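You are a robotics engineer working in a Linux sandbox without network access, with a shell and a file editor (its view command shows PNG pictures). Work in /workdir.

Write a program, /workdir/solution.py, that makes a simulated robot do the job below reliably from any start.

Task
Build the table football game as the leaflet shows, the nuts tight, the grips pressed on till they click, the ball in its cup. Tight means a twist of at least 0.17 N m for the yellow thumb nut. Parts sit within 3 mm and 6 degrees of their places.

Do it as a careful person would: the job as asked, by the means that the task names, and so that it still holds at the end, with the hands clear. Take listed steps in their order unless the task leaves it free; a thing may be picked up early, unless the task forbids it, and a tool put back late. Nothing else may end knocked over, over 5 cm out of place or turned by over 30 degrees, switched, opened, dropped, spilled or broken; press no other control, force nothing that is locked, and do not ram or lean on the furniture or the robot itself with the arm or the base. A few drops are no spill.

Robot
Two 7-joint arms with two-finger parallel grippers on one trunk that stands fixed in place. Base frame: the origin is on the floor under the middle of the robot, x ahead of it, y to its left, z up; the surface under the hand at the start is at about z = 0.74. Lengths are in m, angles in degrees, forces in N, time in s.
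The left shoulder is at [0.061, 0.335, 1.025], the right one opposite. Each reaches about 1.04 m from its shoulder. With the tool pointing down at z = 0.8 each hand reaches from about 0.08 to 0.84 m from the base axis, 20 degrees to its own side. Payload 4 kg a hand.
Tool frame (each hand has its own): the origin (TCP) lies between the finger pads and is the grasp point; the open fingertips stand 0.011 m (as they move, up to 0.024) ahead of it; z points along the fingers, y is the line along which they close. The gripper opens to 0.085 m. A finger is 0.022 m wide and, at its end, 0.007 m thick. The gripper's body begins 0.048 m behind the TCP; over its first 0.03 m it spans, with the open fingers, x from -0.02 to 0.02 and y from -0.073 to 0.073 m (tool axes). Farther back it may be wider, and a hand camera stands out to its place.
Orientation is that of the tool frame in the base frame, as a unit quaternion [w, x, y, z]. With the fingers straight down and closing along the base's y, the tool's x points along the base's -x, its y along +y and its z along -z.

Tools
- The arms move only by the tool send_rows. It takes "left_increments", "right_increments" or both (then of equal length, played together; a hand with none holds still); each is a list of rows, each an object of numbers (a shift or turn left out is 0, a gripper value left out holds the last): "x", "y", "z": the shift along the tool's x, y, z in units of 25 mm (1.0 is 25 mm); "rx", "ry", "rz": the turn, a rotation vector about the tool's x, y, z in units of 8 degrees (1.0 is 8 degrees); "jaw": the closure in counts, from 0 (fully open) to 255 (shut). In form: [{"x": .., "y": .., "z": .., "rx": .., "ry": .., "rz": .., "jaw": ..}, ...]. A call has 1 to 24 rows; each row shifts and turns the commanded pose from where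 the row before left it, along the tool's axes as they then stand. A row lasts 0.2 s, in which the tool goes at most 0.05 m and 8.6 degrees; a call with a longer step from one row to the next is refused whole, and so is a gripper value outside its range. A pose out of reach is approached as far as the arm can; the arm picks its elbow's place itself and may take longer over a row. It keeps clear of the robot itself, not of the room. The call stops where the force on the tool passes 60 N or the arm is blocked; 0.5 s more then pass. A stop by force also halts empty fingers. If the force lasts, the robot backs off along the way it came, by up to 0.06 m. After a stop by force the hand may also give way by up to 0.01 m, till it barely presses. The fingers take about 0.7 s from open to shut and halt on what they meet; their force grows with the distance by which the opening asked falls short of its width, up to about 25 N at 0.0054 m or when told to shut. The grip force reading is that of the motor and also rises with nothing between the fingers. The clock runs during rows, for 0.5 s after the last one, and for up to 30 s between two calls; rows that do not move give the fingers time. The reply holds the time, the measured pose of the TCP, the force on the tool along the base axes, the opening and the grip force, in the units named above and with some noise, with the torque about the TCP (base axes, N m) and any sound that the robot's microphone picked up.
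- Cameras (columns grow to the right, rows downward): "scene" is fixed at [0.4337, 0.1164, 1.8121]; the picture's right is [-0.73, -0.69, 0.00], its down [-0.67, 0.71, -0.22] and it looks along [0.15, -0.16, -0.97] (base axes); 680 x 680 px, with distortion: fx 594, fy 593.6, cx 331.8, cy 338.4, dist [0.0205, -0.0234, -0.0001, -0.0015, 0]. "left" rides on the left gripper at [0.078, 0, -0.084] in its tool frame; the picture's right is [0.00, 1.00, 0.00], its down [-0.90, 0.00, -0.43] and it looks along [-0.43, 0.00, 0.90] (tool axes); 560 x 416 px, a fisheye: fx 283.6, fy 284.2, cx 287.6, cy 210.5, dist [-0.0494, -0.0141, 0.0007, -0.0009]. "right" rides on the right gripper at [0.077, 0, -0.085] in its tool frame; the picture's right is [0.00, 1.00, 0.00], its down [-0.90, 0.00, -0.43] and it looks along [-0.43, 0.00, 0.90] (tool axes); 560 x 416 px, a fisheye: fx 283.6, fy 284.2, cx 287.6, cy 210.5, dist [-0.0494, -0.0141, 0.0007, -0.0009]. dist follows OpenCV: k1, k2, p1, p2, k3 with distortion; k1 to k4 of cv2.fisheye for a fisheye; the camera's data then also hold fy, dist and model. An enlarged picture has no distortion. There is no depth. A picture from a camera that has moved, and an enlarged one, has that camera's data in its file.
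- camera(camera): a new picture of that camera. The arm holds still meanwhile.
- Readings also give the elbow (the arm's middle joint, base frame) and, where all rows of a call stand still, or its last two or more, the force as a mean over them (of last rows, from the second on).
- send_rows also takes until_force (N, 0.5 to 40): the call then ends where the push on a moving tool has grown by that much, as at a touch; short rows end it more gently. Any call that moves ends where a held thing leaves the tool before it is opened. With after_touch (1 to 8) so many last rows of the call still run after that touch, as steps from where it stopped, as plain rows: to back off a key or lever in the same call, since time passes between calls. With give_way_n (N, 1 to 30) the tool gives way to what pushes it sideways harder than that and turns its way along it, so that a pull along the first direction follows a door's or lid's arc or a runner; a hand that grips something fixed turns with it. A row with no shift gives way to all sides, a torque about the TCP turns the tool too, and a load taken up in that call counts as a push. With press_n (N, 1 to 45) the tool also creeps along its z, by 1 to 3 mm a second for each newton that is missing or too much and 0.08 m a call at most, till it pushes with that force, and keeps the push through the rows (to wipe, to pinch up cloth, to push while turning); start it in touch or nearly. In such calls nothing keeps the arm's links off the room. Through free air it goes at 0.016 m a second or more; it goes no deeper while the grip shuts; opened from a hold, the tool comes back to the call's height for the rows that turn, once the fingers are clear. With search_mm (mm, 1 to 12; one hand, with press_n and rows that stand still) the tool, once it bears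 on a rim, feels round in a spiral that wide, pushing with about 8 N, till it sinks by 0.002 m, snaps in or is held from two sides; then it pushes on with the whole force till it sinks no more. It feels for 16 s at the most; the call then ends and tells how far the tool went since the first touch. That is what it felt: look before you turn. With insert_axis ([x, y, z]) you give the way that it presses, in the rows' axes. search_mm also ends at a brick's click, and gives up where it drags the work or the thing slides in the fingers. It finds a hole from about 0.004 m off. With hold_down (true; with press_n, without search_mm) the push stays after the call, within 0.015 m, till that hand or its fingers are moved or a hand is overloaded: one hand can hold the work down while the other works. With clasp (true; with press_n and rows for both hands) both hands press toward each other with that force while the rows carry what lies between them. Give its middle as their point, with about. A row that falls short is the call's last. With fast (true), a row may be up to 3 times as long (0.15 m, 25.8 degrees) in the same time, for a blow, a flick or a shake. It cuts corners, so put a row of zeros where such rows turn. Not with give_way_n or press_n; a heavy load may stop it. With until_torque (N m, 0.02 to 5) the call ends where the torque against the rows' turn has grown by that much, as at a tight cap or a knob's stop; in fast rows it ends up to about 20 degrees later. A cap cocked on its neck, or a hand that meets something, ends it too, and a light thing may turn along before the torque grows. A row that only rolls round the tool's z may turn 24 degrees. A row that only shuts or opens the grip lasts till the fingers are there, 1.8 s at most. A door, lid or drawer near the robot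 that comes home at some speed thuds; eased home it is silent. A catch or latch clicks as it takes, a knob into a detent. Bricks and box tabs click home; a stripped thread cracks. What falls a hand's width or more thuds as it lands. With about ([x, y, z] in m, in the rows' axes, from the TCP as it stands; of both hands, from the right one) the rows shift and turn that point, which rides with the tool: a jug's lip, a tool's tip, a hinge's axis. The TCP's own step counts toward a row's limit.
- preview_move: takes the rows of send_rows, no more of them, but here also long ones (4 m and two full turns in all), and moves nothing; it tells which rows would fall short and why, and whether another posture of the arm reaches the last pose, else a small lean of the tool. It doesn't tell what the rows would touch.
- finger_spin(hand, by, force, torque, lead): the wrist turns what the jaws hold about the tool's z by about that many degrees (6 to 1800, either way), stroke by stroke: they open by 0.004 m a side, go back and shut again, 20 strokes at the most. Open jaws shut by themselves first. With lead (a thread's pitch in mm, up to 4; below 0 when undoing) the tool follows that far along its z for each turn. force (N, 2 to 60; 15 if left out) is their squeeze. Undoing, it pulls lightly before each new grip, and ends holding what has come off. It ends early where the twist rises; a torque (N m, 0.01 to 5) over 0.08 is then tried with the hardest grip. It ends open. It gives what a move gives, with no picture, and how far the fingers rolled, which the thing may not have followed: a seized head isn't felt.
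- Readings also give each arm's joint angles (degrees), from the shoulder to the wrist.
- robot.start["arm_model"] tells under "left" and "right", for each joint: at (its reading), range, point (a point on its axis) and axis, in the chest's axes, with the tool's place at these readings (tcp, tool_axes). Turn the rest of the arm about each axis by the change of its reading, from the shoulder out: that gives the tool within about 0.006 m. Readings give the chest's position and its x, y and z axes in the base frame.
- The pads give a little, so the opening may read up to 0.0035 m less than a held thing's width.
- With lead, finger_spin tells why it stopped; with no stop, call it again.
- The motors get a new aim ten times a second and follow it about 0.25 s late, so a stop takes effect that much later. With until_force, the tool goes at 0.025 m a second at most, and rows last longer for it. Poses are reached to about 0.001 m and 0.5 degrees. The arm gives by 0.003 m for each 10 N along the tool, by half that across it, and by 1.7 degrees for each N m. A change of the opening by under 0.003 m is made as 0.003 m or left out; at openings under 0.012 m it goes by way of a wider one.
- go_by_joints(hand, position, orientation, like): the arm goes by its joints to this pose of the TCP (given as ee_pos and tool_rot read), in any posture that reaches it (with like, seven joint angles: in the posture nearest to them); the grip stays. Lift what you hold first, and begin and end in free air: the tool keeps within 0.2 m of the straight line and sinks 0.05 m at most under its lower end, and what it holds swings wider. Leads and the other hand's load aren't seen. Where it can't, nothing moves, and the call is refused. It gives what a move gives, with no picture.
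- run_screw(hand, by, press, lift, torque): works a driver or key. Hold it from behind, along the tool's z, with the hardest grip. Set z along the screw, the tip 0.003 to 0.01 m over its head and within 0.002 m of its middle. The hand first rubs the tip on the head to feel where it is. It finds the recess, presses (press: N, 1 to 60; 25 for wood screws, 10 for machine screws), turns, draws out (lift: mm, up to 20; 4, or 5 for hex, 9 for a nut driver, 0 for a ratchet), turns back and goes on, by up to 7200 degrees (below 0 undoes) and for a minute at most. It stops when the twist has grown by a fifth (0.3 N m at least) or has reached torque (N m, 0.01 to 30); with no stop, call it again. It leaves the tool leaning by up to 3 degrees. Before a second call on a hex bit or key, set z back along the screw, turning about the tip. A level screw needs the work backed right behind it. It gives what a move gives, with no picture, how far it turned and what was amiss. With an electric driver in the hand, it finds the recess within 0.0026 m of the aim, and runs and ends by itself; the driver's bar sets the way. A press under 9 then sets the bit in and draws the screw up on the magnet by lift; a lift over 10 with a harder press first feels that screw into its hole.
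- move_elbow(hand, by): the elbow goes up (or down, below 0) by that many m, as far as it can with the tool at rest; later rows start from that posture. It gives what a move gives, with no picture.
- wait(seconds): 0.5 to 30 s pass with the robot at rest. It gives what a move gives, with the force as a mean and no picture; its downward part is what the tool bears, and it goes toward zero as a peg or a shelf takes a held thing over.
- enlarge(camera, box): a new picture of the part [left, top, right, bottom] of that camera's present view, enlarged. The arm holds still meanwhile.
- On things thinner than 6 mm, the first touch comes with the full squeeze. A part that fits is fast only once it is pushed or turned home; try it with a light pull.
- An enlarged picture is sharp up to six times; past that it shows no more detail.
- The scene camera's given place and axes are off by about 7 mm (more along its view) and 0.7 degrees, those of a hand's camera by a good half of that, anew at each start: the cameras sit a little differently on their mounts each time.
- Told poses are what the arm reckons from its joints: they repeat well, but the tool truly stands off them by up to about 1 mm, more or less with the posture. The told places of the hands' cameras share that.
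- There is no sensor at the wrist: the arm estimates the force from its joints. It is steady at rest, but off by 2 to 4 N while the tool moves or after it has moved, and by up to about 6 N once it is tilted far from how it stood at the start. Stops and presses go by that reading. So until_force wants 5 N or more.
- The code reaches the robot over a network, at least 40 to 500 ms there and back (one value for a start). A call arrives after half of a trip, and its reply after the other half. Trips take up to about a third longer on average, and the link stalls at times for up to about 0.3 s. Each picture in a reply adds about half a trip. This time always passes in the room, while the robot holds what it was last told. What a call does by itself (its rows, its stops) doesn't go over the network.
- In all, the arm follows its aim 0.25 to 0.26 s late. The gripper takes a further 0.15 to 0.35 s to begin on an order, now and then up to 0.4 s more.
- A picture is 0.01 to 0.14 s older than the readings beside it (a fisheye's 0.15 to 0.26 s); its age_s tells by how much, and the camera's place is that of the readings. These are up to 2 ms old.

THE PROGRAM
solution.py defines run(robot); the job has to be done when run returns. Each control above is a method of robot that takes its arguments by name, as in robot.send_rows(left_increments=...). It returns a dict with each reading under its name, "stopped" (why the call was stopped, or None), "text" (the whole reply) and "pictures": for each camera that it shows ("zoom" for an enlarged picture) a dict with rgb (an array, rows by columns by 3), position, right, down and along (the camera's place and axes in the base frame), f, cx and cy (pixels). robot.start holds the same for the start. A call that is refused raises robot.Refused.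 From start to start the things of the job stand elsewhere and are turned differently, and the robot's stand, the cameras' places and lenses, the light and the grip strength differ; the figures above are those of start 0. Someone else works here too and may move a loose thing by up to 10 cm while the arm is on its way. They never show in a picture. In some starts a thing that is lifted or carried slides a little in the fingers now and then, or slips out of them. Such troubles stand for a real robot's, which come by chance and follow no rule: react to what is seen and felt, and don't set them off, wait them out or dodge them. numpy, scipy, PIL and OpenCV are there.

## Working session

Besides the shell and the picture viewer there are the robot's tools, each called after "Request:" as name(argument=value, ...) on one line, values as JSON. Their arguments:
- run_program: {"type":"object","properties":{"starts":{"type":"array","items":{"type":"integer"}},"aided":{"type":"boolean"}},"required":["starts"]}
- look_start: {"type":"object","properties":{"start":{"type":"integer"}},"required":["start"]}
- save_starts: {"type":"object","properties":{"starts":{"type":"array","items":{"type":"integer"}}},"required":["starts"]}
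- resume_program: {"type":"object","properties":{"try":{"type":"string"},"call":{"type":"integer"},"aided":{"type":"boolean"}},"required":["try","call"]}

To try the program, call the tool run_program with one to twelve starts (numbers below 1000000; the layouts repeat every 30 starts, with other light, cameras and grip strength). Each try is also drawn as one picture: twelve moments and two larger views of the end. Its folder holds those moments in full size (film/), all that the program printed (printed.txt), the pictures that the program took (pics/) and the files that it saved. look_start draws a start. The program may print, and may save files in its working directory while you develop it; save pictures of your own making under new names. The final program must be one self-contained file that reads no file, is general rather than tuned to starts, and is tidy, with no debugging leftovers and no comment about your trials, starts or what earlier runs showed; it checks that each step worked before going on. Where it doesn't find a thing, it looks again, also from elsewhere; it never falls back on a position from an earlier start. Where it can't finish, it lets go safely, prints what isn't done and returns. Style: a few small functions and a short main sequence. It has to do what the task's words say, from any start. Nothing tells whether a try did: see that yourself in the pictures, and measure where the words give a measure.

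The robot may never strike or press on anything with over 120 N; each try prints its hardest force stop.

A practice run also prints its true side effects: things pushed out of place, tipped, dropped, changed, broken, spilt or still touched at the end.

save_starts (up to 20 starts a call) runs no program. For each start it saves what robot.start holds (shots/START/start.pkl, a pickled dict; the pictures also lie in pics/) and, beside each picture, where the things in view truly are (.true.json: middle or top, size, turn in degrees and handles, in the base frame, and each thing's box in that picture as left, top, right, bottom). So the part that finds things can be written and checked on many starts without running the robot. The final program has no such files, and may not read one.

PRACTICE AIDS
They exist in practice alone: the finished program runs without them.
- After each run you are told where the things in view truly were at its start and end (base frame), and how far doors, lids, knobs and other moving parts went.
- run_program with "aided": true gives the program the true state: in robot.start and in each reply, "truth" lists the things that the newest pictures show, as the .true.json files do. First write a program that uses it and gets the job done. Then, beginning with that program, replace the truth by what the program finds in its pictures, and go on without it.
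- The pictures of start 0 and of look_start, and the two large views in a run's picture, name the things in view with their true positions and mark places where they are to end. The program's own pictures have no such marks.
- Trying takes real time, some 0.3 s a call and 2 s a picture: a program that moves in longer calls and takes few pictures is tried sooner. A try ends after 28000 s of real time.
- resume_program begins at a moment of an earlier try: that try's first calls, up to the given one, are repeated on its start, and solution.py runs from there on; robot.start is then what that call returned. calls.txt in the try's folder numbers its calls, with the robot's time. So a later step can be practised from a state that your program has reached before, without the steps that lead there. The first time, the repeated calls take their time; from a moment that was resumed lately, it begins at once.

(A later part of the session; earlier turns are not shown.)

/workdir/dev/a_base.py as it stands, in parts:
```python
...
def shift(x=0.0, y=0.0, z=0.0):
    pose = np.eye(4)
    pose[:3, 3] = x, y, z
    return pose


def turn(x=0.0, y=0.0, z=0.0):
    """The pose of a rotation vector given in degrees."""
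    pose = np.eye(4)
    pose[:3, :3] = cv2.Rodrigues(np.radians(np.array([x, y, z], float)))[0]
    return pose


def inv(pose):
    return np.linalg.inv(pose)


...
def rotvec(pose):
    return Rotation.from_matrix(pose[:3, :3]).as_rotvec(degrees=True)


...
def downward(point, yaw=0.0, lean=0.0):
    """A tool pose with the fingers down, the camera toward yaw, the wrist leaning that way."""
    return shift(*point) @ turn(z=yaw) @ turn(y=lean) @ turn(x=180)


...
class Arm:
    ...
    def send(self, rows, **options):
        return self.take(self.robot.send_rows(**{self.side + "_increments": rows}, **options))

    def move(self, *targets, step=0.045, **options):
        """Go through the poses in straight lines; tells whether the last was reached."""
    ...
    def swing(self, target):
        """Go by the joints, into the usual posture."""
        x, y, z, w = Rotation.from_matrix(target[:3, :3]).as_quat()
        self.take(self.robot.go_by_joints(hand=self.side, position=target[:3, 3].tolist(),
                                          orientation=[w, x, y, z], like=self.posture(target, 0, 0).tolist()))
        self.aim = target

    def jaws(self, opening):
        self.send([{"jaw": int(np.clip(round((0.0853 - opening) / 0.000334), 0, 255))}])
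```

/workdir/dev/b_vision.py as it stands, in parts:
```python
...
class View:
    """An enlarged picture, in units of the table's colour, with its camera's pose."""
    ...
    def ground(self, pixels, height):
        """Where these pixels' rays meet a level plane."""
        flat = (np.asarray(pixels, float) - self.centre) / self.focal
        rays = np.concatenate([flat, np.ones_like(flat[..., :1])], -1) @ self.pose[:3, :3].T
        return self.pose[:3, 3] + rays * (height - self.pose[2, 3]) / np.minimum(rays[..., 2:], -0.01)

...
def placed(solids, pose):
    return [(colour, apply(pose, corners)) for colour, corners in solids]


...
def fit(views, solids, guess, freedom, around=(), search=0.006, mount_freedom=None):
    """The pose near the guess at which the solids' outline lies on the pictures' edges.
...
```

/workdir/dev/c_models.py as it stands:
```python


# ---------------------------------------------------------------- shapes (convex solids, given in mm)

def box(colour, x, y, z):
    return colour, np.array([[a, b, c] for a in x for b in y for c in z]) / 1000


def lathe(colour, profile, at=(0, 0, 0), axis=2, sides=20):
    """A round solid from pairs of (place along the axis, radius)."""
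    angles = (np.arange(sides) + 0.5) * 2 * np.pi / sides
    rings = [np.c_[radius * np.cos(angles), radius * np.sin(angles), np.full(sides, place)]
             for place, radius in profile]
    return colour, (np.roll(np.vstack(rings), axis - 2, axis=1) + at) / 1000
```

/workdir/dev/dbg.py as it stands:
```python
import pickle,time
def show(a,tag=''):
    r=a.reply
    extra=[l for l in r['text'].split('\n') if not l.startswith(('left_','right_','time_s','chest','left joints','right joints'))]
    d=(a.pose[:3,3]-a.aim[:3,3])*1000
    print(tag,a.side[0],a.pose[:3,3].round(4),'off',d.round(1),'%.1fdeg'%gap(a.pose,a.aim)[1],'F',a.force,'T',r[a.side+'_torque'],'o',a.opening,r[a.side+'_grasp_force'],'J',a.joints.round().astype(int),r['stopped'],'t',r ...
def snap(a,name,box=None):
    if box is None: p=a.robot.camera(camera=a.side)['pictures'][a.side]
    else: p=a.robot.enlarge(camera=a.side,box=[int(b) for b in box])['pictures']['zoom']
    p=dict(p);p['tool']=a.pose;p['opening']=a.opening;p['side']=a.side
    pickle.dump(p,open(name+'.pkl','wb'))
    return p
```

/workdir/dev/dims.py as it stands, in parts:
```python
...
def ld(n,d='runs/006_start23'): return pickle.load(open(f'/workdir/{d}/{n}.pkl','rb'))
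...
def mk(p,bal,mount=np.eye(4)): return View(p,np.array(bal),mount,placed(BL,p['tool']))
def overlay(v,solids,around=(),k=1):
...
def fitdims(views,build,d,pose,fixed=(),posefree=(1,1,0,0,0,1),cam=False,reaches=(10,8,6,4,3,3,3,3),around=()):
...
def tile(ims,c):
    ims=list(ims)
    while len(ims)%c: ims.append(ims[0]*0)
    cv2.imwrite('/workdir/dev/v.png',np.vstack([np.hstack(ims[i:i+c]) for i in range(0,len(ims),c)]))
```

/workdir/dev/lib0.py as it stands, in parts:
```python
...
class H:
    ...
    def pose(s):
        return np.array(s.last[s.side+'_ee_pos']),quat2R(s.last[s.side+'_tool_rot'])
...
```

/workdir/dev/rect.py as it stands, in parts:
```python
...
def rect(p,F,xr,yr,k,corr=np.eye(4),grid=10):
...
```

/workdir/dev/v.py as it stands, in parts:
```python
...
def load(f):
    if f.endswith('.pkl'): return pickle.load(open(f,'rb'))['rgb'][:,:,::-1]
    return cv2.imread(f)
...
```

View /workdir/dev/v.png

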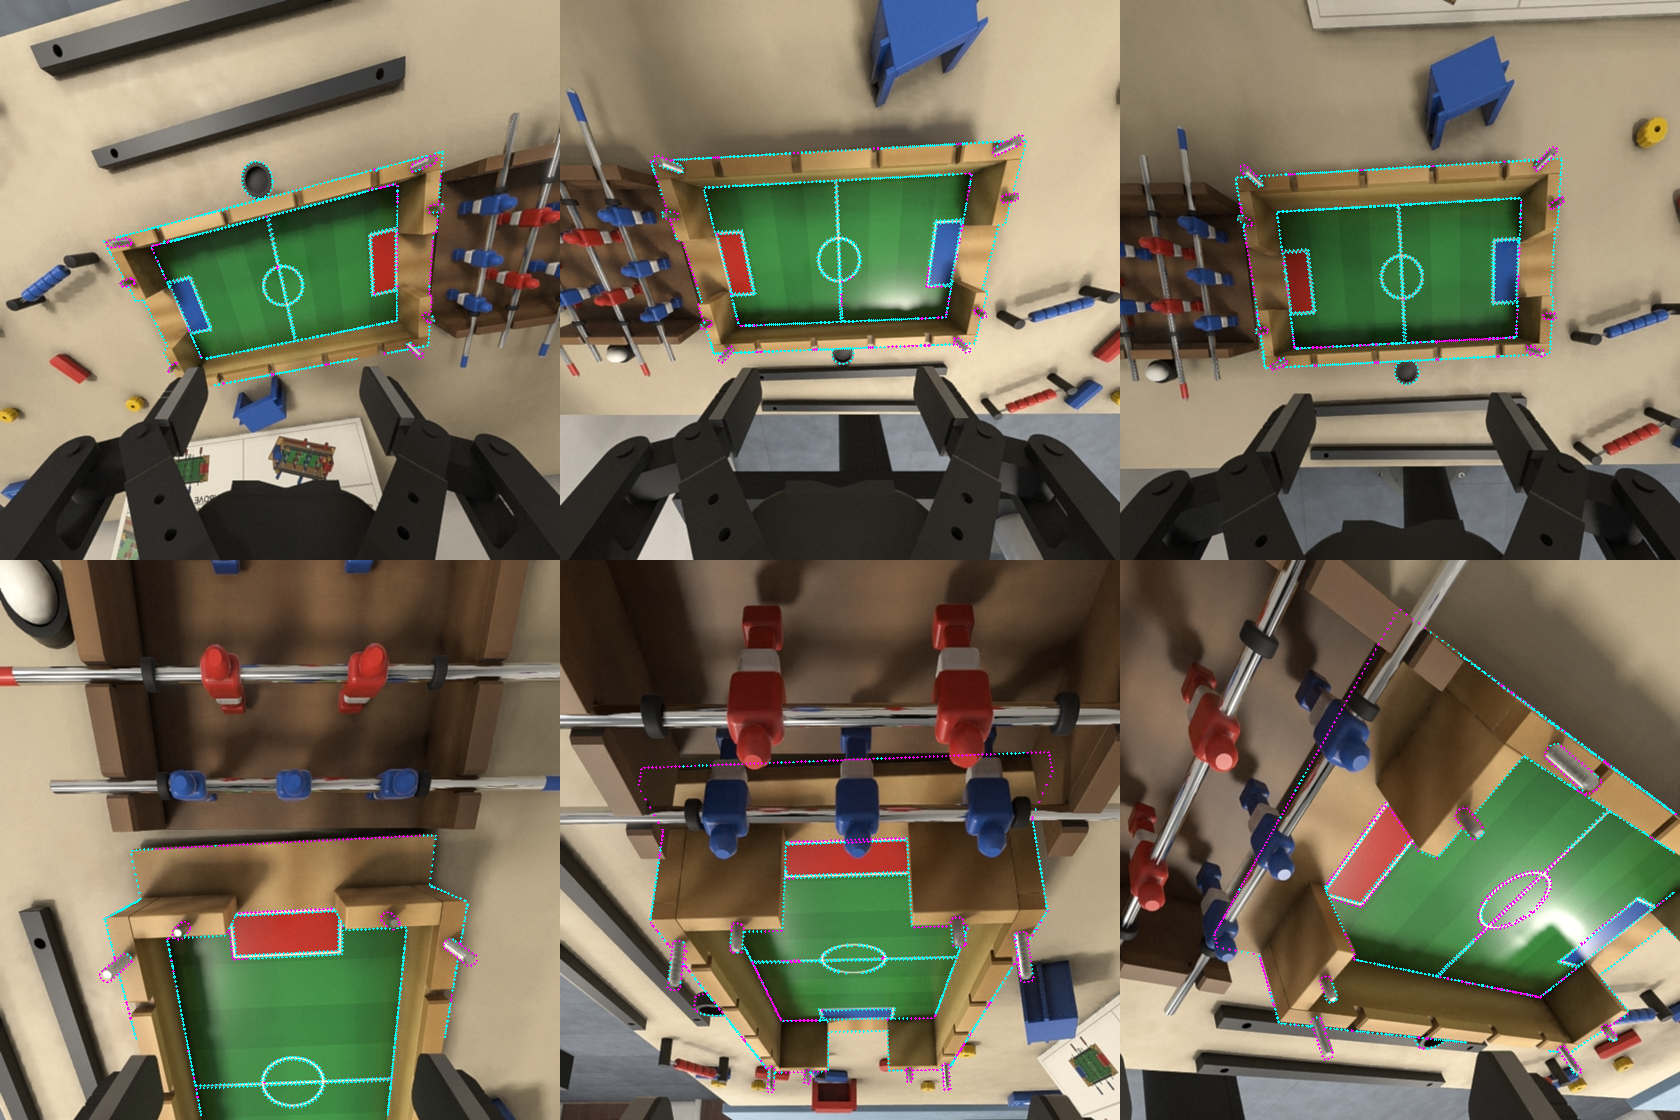

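```bash
cd /workdir; cat > dev/d2.py <<'E'
exec(open('/workdir/dev/dims.py').read())
from rect import rect
bal=(205,187,155)
def goal(d):
    g=type('o',(),d)
    S=[box('red',(-21,21),(-g.w,g.w),(g.h-3,g.h)),box('red',(g.s*21,g.s*18),(-g.w,g.w),(0,g.h))]
    for s in (1,-1):
        S+=[box('red',(-21,21),(s*g.w,s*g.wi),(0,g.h)),box('red',(-g.s*21,-g.s*g.f1),(s*g.wi,s*g.W),(0,g.h)),box('red',(-g.s*g.f2,-g.s*g.f3),(s*g.wi,s*g.W),(0,g.h))]
    return S
V=[mk(ld(f'goal{i}'),bal) for i in range(6)]
best=None
for s in (1,-1):
    d=dict(s=s,w=30.5,wi=27.5,W=37,h=52,f1=18,f2=5,f3=2)
    p,sh,_=fit(V,goal(d),shift(0.648,-0.403,0.74)@turn(z=-95),[5,5,1e-3,1e-3,1e-3,5],mount_freedom=[4,4,4,.5,.5,.5]);print(s,sh)
    V=[mk(ld(f'goal{i}'),bal) for i in range(6)]
    if best is None or sh>best[0]:best=(sh,d,p,_)
_,d,p,M=best;V=[mk(ld(f'goal{i}'),bal,M) for i in range(6)]
p,m=fitdims(V,goal,d,p,fixed=['s','h','W'],cam=True);M=M@m;print(M[:3,3],rotvec(M))
ims=[overlay(V[i],placed(goal(d),p)) for i in (0,3)]
def bar(d):
    g=type('o',(),d)
    S=[lathe('dark',[(0,g.pr),(g.ph-0.5,g.pr),(g.ph,g.pr-0.5)],(0,s*g.py,0)) for s in (1,-1)]
    for i in range(-2,3): S.append(lathe('red',[(-g.bl,g.br-2),(-g.bl+2,g.br),(g.bl-2,g.br),(g.bl,g.br-2)],(0,g.o+i*g.bs,g.bz),axis=1))
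    return S
V=[mk(ld(f'bar{i}'),bal,M) for i in range(5)]
d=dict(pr=6.5,ph=34,py=52,bl=6,br=7,o=0,bs=13,bz=28)
p,_=fitdims(V,bar,d,shift(0.471,-0.205,0.74)@turn(z=29),reaches=(15,10,8,6,4,3,3,3))
ims+=[overlay(V[i],placed(bar(d),p)) for i in (1,3)]
def grip(d):
    g=type('o',(),d)
    return [lathe('red',[(-25,g.r),(g.c,g.r),(g.e,g.r2)],(0,0,g.z),axis=0,sides=8)]
V=[mk(ld(f'grip{i}'),bal,M) for i in range(5)]
for a in (-22,158):
    d=dict(r=10,c=21,e=25,r2=7.5,z=9.2)
    p,_=fitdims(V,grip,d,shift(0.557,-0.307,0.74)@turn(z=a),reaches=(20,15,10,8,6,4,3,3,3))
ims+=[overlay(V[i],placed(grip(d),p)) for i in (1,4)]
def nut(d):
    g=type('o',(),d)
    return [lathe('yellow',[(g.h0,g.r),(g.h1,g.r)]),lathe('yellow',[(0,g.r0),(g.h0,g.r0)])]
V=[mk(ld(n),bal,M) for n in ('grip4','goal3','goal4','grip5','bar4','goal5')]
P=V[0].ground([104*560/420,350*560/420],0.748);print(P)
d=dict(h0=4,h1=12,r=11,r0=6)
p,_=fitdims(V,nut,d,shift(P[0],P[1],0.74),reaches=(15,10,8,6,4,3,3,3),posefree=(1,1,0,0,0,0))
ims+=[overlay(V[0],placed(nut(d),p))]
ML=pickle.load(open('dev/mountL23.pkl','rb'))
def rail(d):
    g=type('o',(),d);return [box('dark',(-g.l,g.l),(-g.w,g.w),(0,g.h))]
V=[mk(ld(n),bal,ML) for n in ('rail0','rail1','rail2','rail3','cab0','cab1','cab6','cabt0')]
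d=dict(l=152,w=7,h=12)
p,_=fitdims(V,rail,d,shift(0.51,0.076,0.74)@turn(z=-88),reaches=(10,8,6,4,3,3,3))
ims+=[overlay(V[3],placed(rail(d),p))]
pickle.dump(M,open('dev/mountR23.pkl','wb'))
ims=[cv2.resize(i,(400,400),interpolation=cv2.INTER_AREA) for i in ims]
top=np.vstack([np.hstack(ims[:4]),np.hstack(ims[4:])])
F=shift(0.6762,0.0875,0.74)@turn(z=-87.86)
a=rect(ld('cab0'),F@shift(z=0.0636),(-160,160),(-130,-70),5,ML)
b=rect(ld('rail2'),p@shift(z=0.012),(-160,160),(-15,15),5,ML)
c=rect(ld('end0'),shift(0.675,0.334,0.7955),(-160,160),(-55,20),5,ML)
cv2.imwrite('dev/v.png',np.vstack([top,a,b,c]))
E
cd /workdir; PYTHONPATH=dev python3 dev/d2.py
```

```text
Traceback (most recent call last):
  File "/workdir/dev/d2.py", line 1, in <module>
    exec(open('/workdir/dev/dims.py').read())
    ~~~~^^^^^^^^^^^^^^^^^^^^^^^^^^^^^^^^^^^^^
  File "<string>", line 2, in <module>
  File "<string>", line 2, in <module>
ModuleNotFoundError: No module named 'cv2'
```

View /workdir/dev/v.png

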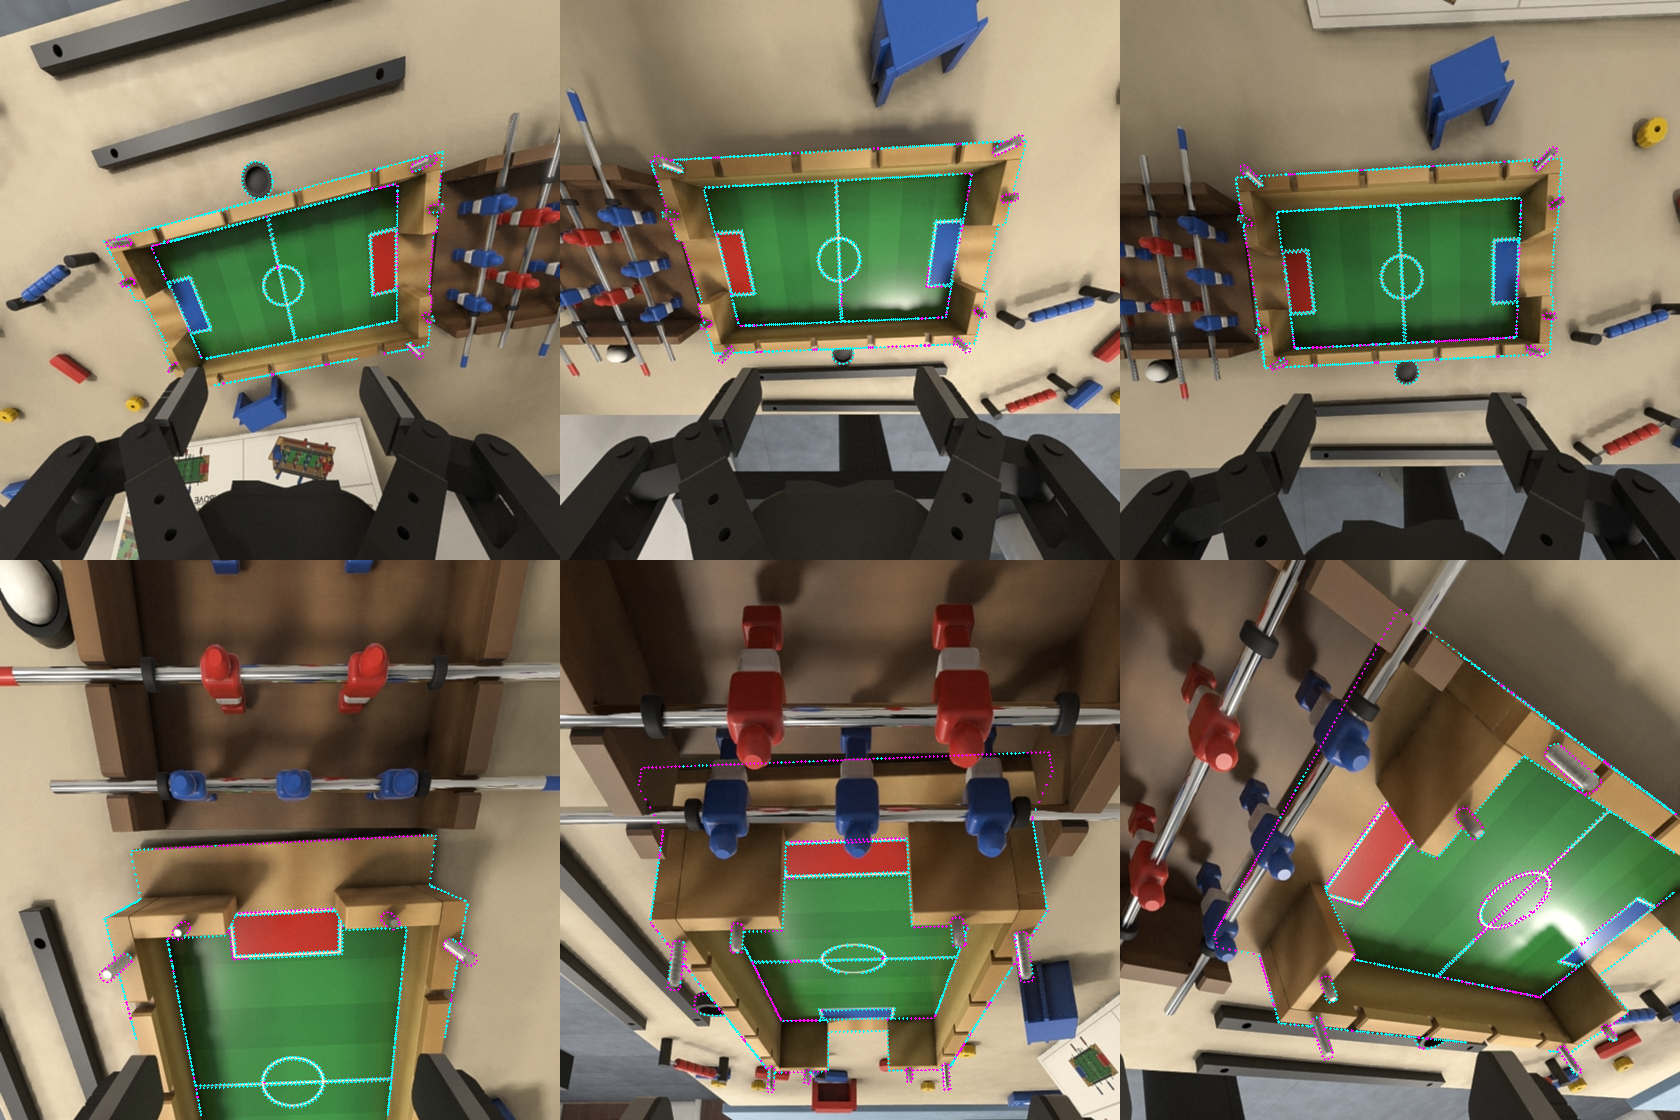

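```bash
cd /workdir; python3 dev/d2.py
```

```text
1 0.7590401051939514
-1 0.4699192956713133
n 2793 med 0.4 w=30.82(0.01) wi=28.05(0.03) f1=17.78(0.04) f2=4.90(0.04) f3=1.58(0.03)
pose [ 0.6485 -0.4023  0.74  ] [  0.   -0.  -94.9] mount [-0.08  0.03 -1.42] [-0.06  0.08 -0.08]
[-0.00100347  0.00379104  0.00222494] [0.12746707 0.02932915 0.01680767]
n 1228 med 0.37 pr=7.03(0.02) ph=35.10(0.05) py=52.70(0.02) bl=6.85(0.04) br=6.94(0.02) o=0.00(0.04) bs=13.61(0.02) bz=26.94(0.04)
pose [ 0.4713 -0.2041  0.74  ] [ 0.    0.   28.94] mount [0. 0. 0.] [0. 0. 0.]
n 1045 med 0.96 r=10.12(0.01) c=22.20(1.37) e=25.17(0.03) r2=10.09(0.03) z=9.34(0.02)
pose [ 0.5573 -0.307   0.74  ] [  0.     0.   -22.48] mount [0. 0. 0.] [0. 0. 0.]
n 1131 med 0.79 r=10.13(0.01) c=21.48(0.09) e=25.79(0.03) r2=7.98(0.04) z=9.32(0.02)
pose [ 0.5574 -0.307   0.74  ] [  0.     0.   157.46] mount [0. 0. 0.] [0. 0. 0.]
[ 0.51961348 -0.40274227  0.748     ]
n 206 med 0.78 h0=4.28(0.11) h1=14.64(0.08) r=12.35(0.04) r0=7.69(0.15)
pose [ 0.5203 -0.3995  0.74  ] [0. 0. 0.] mount [0. 0. 0.] [0. 0. 0.]
n 1395 med 0.5 l=155.30(0.12) w=8.93(0.02) h=3.04(0.12)
pose [0.5117 0.0756 0.74  ] [  0.     0.   -88.05] mount [0. 0. 0.] [0. 0. 0.]
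```

View /workdir/dev/v.png

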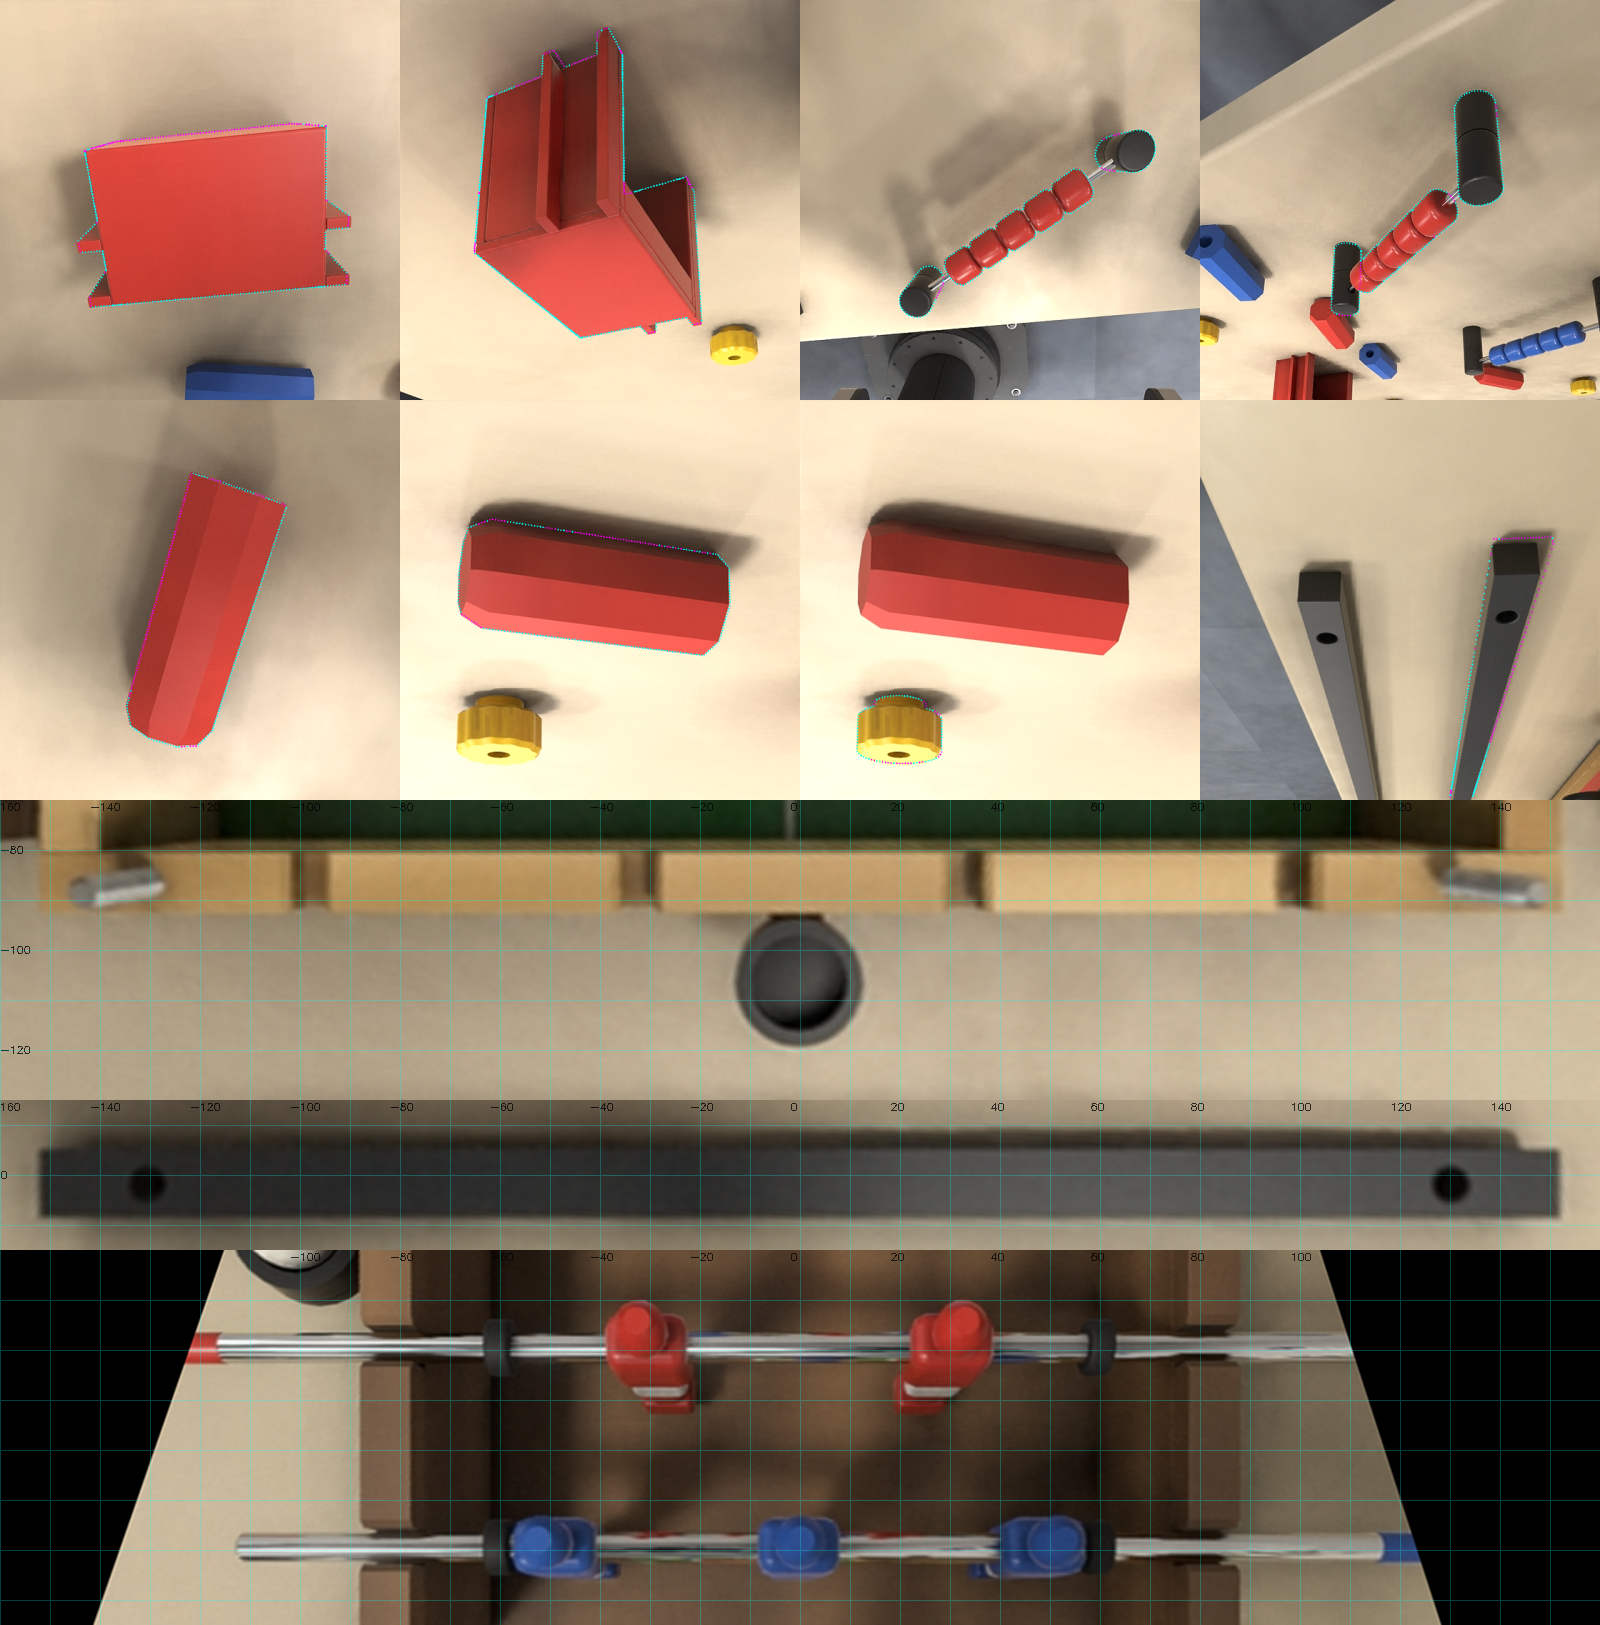

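```bash
cd /workdir
cat > dev/d3.py <<'E'
exec(open('/workdir/dev/dims.py').read())
from rect import rect,tri
bal=(205,187,155)
ML=pickle.load(open('dev/mountL23.pkl','rb'));MR=pickle.load(open('dev/mountR23.pkl','rb'))
def rod(d,c,men):
    g=type('o',(),d);S=[]
    for x in men:
        S+=[box(c,(x-g.tx,x+g.tx),(-g.ty,g.ty),(g.t0,g.t1)),lathe(c,[(g.t1,g.hr),(g.h1-3,g.hr),(g.h1,g.hr-2)],(x,0,0),sides=10),
            box('white',(x-6,x+6),(-4,4),(g.s0,g.t0)),box(c,(x-g.lx,x+g.lx),(-g.ly,g.ly),(g.f1,g.s0)),box(c,(x-g.fx,x+g.fx),(-g.fy,g.fy),(g.f0,g.f1))]
    S+=[lathe('dark',[(s*g.c0,g.cr),(s*g.c1,g.cr)],axis=0,sides=12) for s in (1,-1)]
    S.append(lathe(c,[(g.p0,g.pr),(g.p1,g.pr)],axis=0,sides=12))
    return S
def rack(d):
    S=[]
    for c,men,y,a in (('blue',(-d['a'],0,d['a']),-66,0),('red',(-d['b'],d['b']),-26,180),('blue',(-d['b'],d['b']),26,0),('red',(-d['a'],0,d['a']),66,180)):
        S+=placed(rod(d,c,men),shift(0,y/1000,d['z']/1000)@turn(z=a))
    S.append(lathe('dark',[(d['k0'],d['kr']),(d['k1'],d['kr'])],(-d['kx'],0,0)))
    S.append(lathe('white',[(d['bz']+9.5*np.sin(t),9.5*np.cos(t)) for t in np.radians(np.arange(0,90,15))],(-d['kx'],0,0)))
    return S
d=dict(a=48,b=30,z=56,tx=7.5,ty=5.3,t0=-12,t1=6,hr=4.7,h1=16,s0=-20,lx=4,ly=3.5,f1=-33,fx=5.5,fy=5,f0=-43,c0=57.5,c1=62.5,cr=5.5,p0=116,p1=133,pr=3.1,k0=42,k1=52,kr=13.5,kx=102,bz=55.5)
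V=[mk(ld(n),bal,ML) for n in ('rack0','rack2','rack3','rack4','end0','end1','end2')]
p,_=fitdims(V,rack,d,shift(0.675,0.36,0.74),reaches=(8,6,5,4,3,3,3))
ims=[overlay(V[i],placed(rack(d),p)) for i in (3,5)]
def pads(d):
    g=type('o',(),d);S=[]
    for s in (1,-1):
        S.append(('dark',np.array([[x,s*y,z] for x in (-g.x,g.x) for y,z in ((g.y,g.t),(g.y+g.k,g.t),(g.y+g.k2,g.t-25),(g.y,g.t-25))])/1000))
    return S
for names,M in ((('rack0','rack2','rack3','cabt3'),ML),):
    V=[]
    for n in names:
        q=ld(n);v=View(q,np.array(bal),M);v.pose=inv(q['tool'])@v.pose;V.append(v)
    d=dict(x=11,y=42.6,t=11,k=7,k2=9)
    im=cv2.resize(overlay(V[2],pads(d),k=3)[1100:1500,300:700],(560,560));ims.append(im)
tile(ims,3)
E
python3 dev/d3.py
```

```text
n 3137 med 0.64 a=48.34(0.04) b=30.25(0.03) z=55.26(0.07) tx=7.19(0.03) ty=4.87(0.04) t0=-12.29(0.11) t1=5.32(0.13) hr=5.05(0.04) h1=16.35(0.12) s0=-23.08(0.11) lx=2.44(0.22) ly=4.28(0.12) f1=-35.04(0.16) fx=5.62(0.04) fy=3.89(0.06) f0=-42.76(0.16) c0=57.92(0.07) c1=61.57(0.07) cr=5.94(0.08) p0=117.33(0.20) p1=132.28(0.20) pr=2.97(0.05) k0=42.21(0.39) k1=54.26(0.57) kr=13.29(0.10) kx=101.65(0.09) bz=55.66(0.11)
pose [0.6745 0.3604 0.74  ] [ 0.    0.   -0.02] mount [0. 0. 0.] [0. 0. 0.]
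```

View /workdir/dev/v.png

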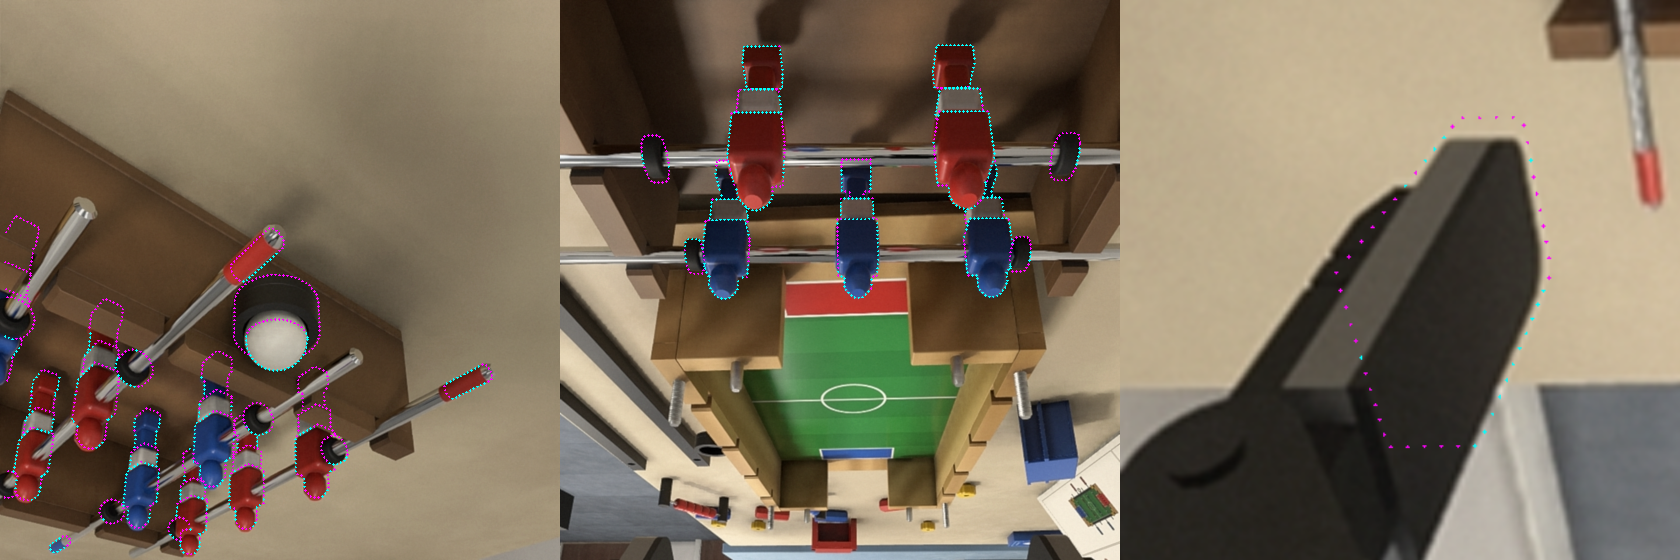

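```bash
cd /workdir; cat > dev/e3.py <<'E'
exec_src=None
def touch(a,x,y,z,name,yaw=0):
    a.move(downward([x,y,z+0.08],yaw)); a.move(downward([x,y,z+0.032],yaw)); a.send([{},{}]); f0=a.force
    a.move(downward([x,y,z+0.012],yaw),step=0.002,until_force=5); show(a,name+' stop')
    a.send([{},{},{}]); show(a,'   rest'); df=a.force[2]-f0[2]
    print('   => contact z', round(a.pose[2,3],4),'df',df)
    a.aim=a.pose; a.move(downward([x,y,z+0.08],yaw)); show(a,'   up')
def run(robot):
    import os
    print(os.getcwd(), os.path.exists('/workdir/dev/a_base.py'))
    L=Arm(robot,'left');R=Arm(robot,'right')
    for a,y in ((L,0.65),(R,-0.5)):
        a.swing(downward([0.62,y,0.95],0)); a.move(downward([0.68,y,0.85],0,-10))
        for o in (0.0853,0.06,0.025,0.012):
            a.jaws(o);a.send([{}]);show(a)
            snap(a,f'{a.side}_f{int(o*1000)}',[170,170,410,400])
            snap(a,f'{a.side}_g{int(o*1000)}',[287-o*1400-50,205,287-o*1400+45,300] if o>0.03 else [230,195,345,310])
        a.jaws(0.0853)
    for a in (R,L):
        for i,(yaw,z) in enumerate(((-150,0.93),(-80,0.93),(0,0.93),(80,0.93),(150,0.93),(100,0.87),(0,0.87),(-100,0.87))):
            T=downward([0.62,0.02 if a is R else 0.09,z],yaw+(30 if a is R else -20))
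            if i==0:a.swing(T)
            a.move(T);a.send([{}]);snap(a,f'{a.side}_c{i}',[90,0,470,380])
        a.jaws(0)
        a.move(downward([0.62,0.02,0.95],0))
        touch(a,0.64,0.02,0.751,'field')
        touch(a,0.5923,0.02,0.803,'wall')
        touch(a,0.555,-0.02,0.74,'table')
        a.jaws(0.0853);a.move(downward([0.45,a.sign*0.4,1.0],0))
E
cat dev/a_base.py dev/dbg.py dev/e3.py > solution.py
```

```text
(no output)
```

Request:
run_program(starts=[23])

```text
start 23: the program ran to its end; ended at 202 s after 132 calls; force stops 0; side effects: none; picture: runs/007_start23/film.png
truly, at the start (base frame, m): football cabinet middle [0.662, 0.087, 0.784], turned -88.0 degrees; red defence rod middle [0.663, 0.334, 0.783], turned -90.0 degrees; blue attack rod middle [0.686, 0.294, 0.783], turned 90.0 degrees; red attack rod middle [0.663, 0.426, 0.783], turned -90.0 degrees; blue defence rod middle [0.686, 0.386, 0.783], turned 90.0 degrees; red goal middle [0.648, -0.403, 0.766], turned -95.0 degrees; red score bar middle [0.471, -0.205, 0.757], turned 29.0 degrees; top rail middle [0.441, 0.064, 0.746], turned -90.0 degrees; blue goal middle [0.849, 0.024, 0.766], turned 21.0 degrees; blue score bar middle [0.618, -0.187, 0.757], turned -161.0 degrees; top rail middle [0.51, 0.076, 0.746], turned -88.0 degrees; small ball middle [0.573, 0.36, 0.795], turned -90.0 degrees; red rod grip middle [0.742, -0.252, 0.749], turned -64.0 degrees; blue rod grip middle [0.646, -0.327, 0.749], turned 76.0 degrees; red rod grip middle [0.557, -0.307, 0.749], turned -112.0 degrees; blue rod grip middle [0.468, -0.304, 0.749], turned 67.0 degrees
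truly, at the end (base frame, m): football cabinet middle [0.662, 0.087, 0.784], turned -88.0 degrees; red defence rod middle [0.663, 0.334, 0.783], turned -90.0 degrees; blue attack rod middle [0.686, 0.294, 0.783], turned 90.0 degrees; red attack rod middle [0.663, 0.426, 0.783], turned -90.0 degrees; blue defence rod middle [0.686, 0.386, 0.783], turned 90.0 degrees; red goal middle [0.648, -0.403, 0.766], turned -95.0 degrees; red score bar middle [0.471, -0.205, 0.757], turned 29.0 degrees; top rail middle [0.441, 0.064, 0.746], turned -90.0 degrees; blue goal middle [0.849, 0.024, 0.766], turned 21.0 degrees; blue score bar middle [0.618, -0.187, 0.757], turned -161.0 degrees; top rail middle [0.51, 0.076, 0.746], turned -88.0 degrees; small ball middle [0.573, 0.36, 0.795], turned -90.0 degrees; red rod grip middle [0.742, -0.252, 0.749], turned -64.0 degrees; blue rod grip middle [0.646, -0.327, 0.749], turned 76.0 degrees; red rod grip middle [0.557, -0.307, 0.749], turned -112.0 degrees; blue rod grip middle [0.468, -0.304, 0.749], turned 67.0 degrees
7  54 -31  72  28  62 -50] None t 119.8
field stop l [0.6403 0.0206 0.776 ] off [0. 0. 0.] 0.0deg F [ 0.7 -0.7  1.9] T [0.24, 0.03, 0.08] o 0.0 15.8 J [ 32  62  11  53 -11  65 -22] stopped in row 7 (left hand): the force on the tool changed by as much as was asked; the commanded pose now lies on the row's line, as far along as the tool got t 176.9 stopped in row 7 (left hand): the force on the tool changed by as much as was asked; the commanded pose now lies on the row's line, as far along as the tool got
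   rest l [0.6404 0.0206 0.776 ] off [0.1 0.  0. ] 0.0deg F [ 1.  -0.8  1.4] T [0.21, 0.03, 0.07] o 0.0 15.9 J [ 32  62  11  53 -11  65 -22] None t 178.3
   => contact z 0.776 df -0.20000000000000018
   up l [0.64   0.0196 0.8313] off [ 0.  -0.4  0.3] 0.3deg F [1.5 0.4 0.6] T [0.17, 0.12, 0.19] o 0.0 16.5 J [ 32  59  11  50 -10  72 -24] None t 179.6
wall stop l [0.592  0.0198 0.8281] off [0. 0. 0.] 0.0deg F [0.9 0.7 3. ] T [-0.12, 0.11, 0.14] o 0.0 16.1 J [ 35  53  11  64 -10  64 -25] stopped in row 7 (left hand): the force on the tool changed by as much as was asked; the commanded pose now lies on the row's line, as far along as the tool got t 185.6 stopped in row 7 (left hand): the force on the tool changed by as much as was asked; the commanded pose now lies on the row's line, as far along as the tool got
   rest l [0.5922 0.0197 0.8281] off [ 0.2 -0.1  0. ] 0.0deg F [1.  0.7 2.9] T [-0.12, 0.14, 0.14] o 0.0 15.7 J [ 35  53  11  64 -10  64 -25] None t 187.0
   => contact z 0.8281 df 1.2
   up l [0.5923 0.0191 0.8835] off [ 0.  -0.9  0.5] 0.2deg F [0.2 0.3 0.3] T [0.03, 0.1, 0.04] o 0.0 15.9 J [ 35  50  11  60  -9  71 -25] None t 188.3
table stop l [ 0.5547 -0.0199  0.7642] off [0. 0. 0.] 0.0deg F [1.5 0.7 2.3] T [0.06, 0.28, 0.19] o 0.0 16.1 J [ 40  57   9  69 -10  55 -29] stopped in row 8 (left hand): the force on the tool changed by as much as was asked; the commanded pose now lies on the row's line, as far along as the tool got t 194.5 stopped in row 8 (left hand): the force on the tool changed by as much as was asked; the commanded pose now lies on the row's line, as far along as the tool got
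   rest l [ 0.5548 -0.02    0.7642] off [ 0.1 -0.1  0. ] 0.1deg F [1.7 0.6 2.1] T [0.07, 0.29, 0.21] o 0.0 15.5 J [ 40  57   9  69 -10  55 -29] None t 195.9
   => contact z 0.7642 df 0.40000000000000013
   up l [ 0.5552 -0.0204  0.8202] off [ 0.2 -0.4  0.2] 0.2deg F [ 0.8  0.5 -0.4] T [-0.1, 0.17, -0.01] o 0.0 16.1 J [ 40  52  10  67  -9  61 -29] None t 197.2
```

```bash
cd /workdir; d=$(ls -d runs/* | tail -1); echo $d; cat $d/printed.txt | sed 's/ T .* o / o /; s/ J \[[^]]*\]//' | cut -c1-250 | head -22
```

```text
runs/007_start23
/workdir/runs/007_start23 True
 l [0.6797 0.6506 0.8505] off [-0.3  0.6  0.5] 0.2deg F [0.5 0.6 1.3] o 0.0853 0.1 None t 10.5
 l [0.6797 0.6506 0.8505] off [-0.3  0.6  0.5] 0.2deg F [0.5 0.6 1.2] o 0.0605 0.1 None t 13.6
 l [0.6797 0.6506 0.8505] off [-0.3  0.6  0.5] 0.2deg F [0.5 0.6 1.2] o 0.0245 0.1 None t 17.0
 l [0.6797 0.6506 0.8505] off [-0.3  0.6  0.5] 0.2deg F [0.6 0.5 1.2] o 0.0122 0.3 None t 20.1
 r [ 0.6797 -0.4998  0.8503] off [-0.3  0.2  0.3] 0.1deg F [-1.   1.5  0.9] o 0.0853 0.1 None t 33.6
 r [ 0.6797 -0.4998  0.8503] off [-0.3  0.2  0.3] 0.1deg F [-0.9  1.5  1. ] o 0.0598 0.1 None t 36.9
 r [ 0.6797 -0.4998  0.8503] off [-0.3  0.2  0.3] 0.1deg F [-0.9  1.5  1. ] o 0.0241 0.1 None t 40.3
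 r [ 0.6796 -0.4998  0.8503] off [-0.4  0.2  0.3] 0.1deg F [-0.9  1.6  1. ] o 0.0119 0.2 None t 43.4
field stop r [0.6403 0.0206 0.7759] off [0. 0. 0.] 0.0deg F [-0.1  1.3  1. ] o 0.0 19.9 stopped in row 7 (right hand): the force on the tool changed by as much as was asked; the commanded pose now lies on the row's line, as far along as the tool got 
   rest r [0.6402 0.0205 0.7759] off [-0.1 -0.1  0. ] 0.1deg F [-0.3  1.5  0.5] o 0.0 20.2 None t 101.1
   => contact z 0.7759 df 0.8
   up r [0.64   0.0192 0.8308] off [ 0.  -0.8 -0.2] 0.3deg F [-0.5  2.1 -0.4] o 0.0 19.5 None t 102.4
wall stop r [0.5924 0.0194 0.828 ] off [0. 0. 0.] 0.0deg F [0.1 0.8 3.1] o 0.0 19.9 stopped in row 7 (right hand): the force on the tool changed by as much as was asked; the commanded pose now lies on the row's line, as far along as the tool got t 10
   rest r [0.5924 0.0197 0.828 ] off [0.  0.3 0. ] 0.1deg F [0.3 1.2 2.4] o 0.0 19.5 None t 109.8
   => contact z 0.828 df 0.8999999999999999
   up r [0.5914 0.0204 0.8828] off [-0.9  0.4 -0.2] 0.2deg F [-0.9  1.7 -0.7] o 0.0 20.0 None t 111.2
table stop r [ 0.555  -0.0205  0.764 ] off [0. 0. 0.] 0.0deg F [0.3 0.5 1.5] o 0.0 20.0 stopped in row 7 (right hand): the force on the tool changed by as much as was asked; the commanded pose now lies on the row's line, as far along as the tool got 
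   rest r [ 0.5551 -0.0204  0.764 ] off [0.1 0.1 0. ] 0.0deg F [0.4 0.6 1.1] o 0.0 20.2 None t 118.5
   => contact z 0.764 df 1.3
   up r [ 0.5545 -0.0197  0.8202] off [-0.5  0.3  0.2] 0.3deg F [-0.7  1.8  0.2] o 0.0 20.3 None t 119.8
field stop l [0.6403 0.0206 0.776 ] off [0. 0. 0.] 0.0deg F [ 0.7 -0.7  1.9] o 0.0 15.8 stopped in row 7 (left hand): the force on the tool changed by as much as was asked; the commanded pose now lies on the row's line, as far along as the tool got t
```

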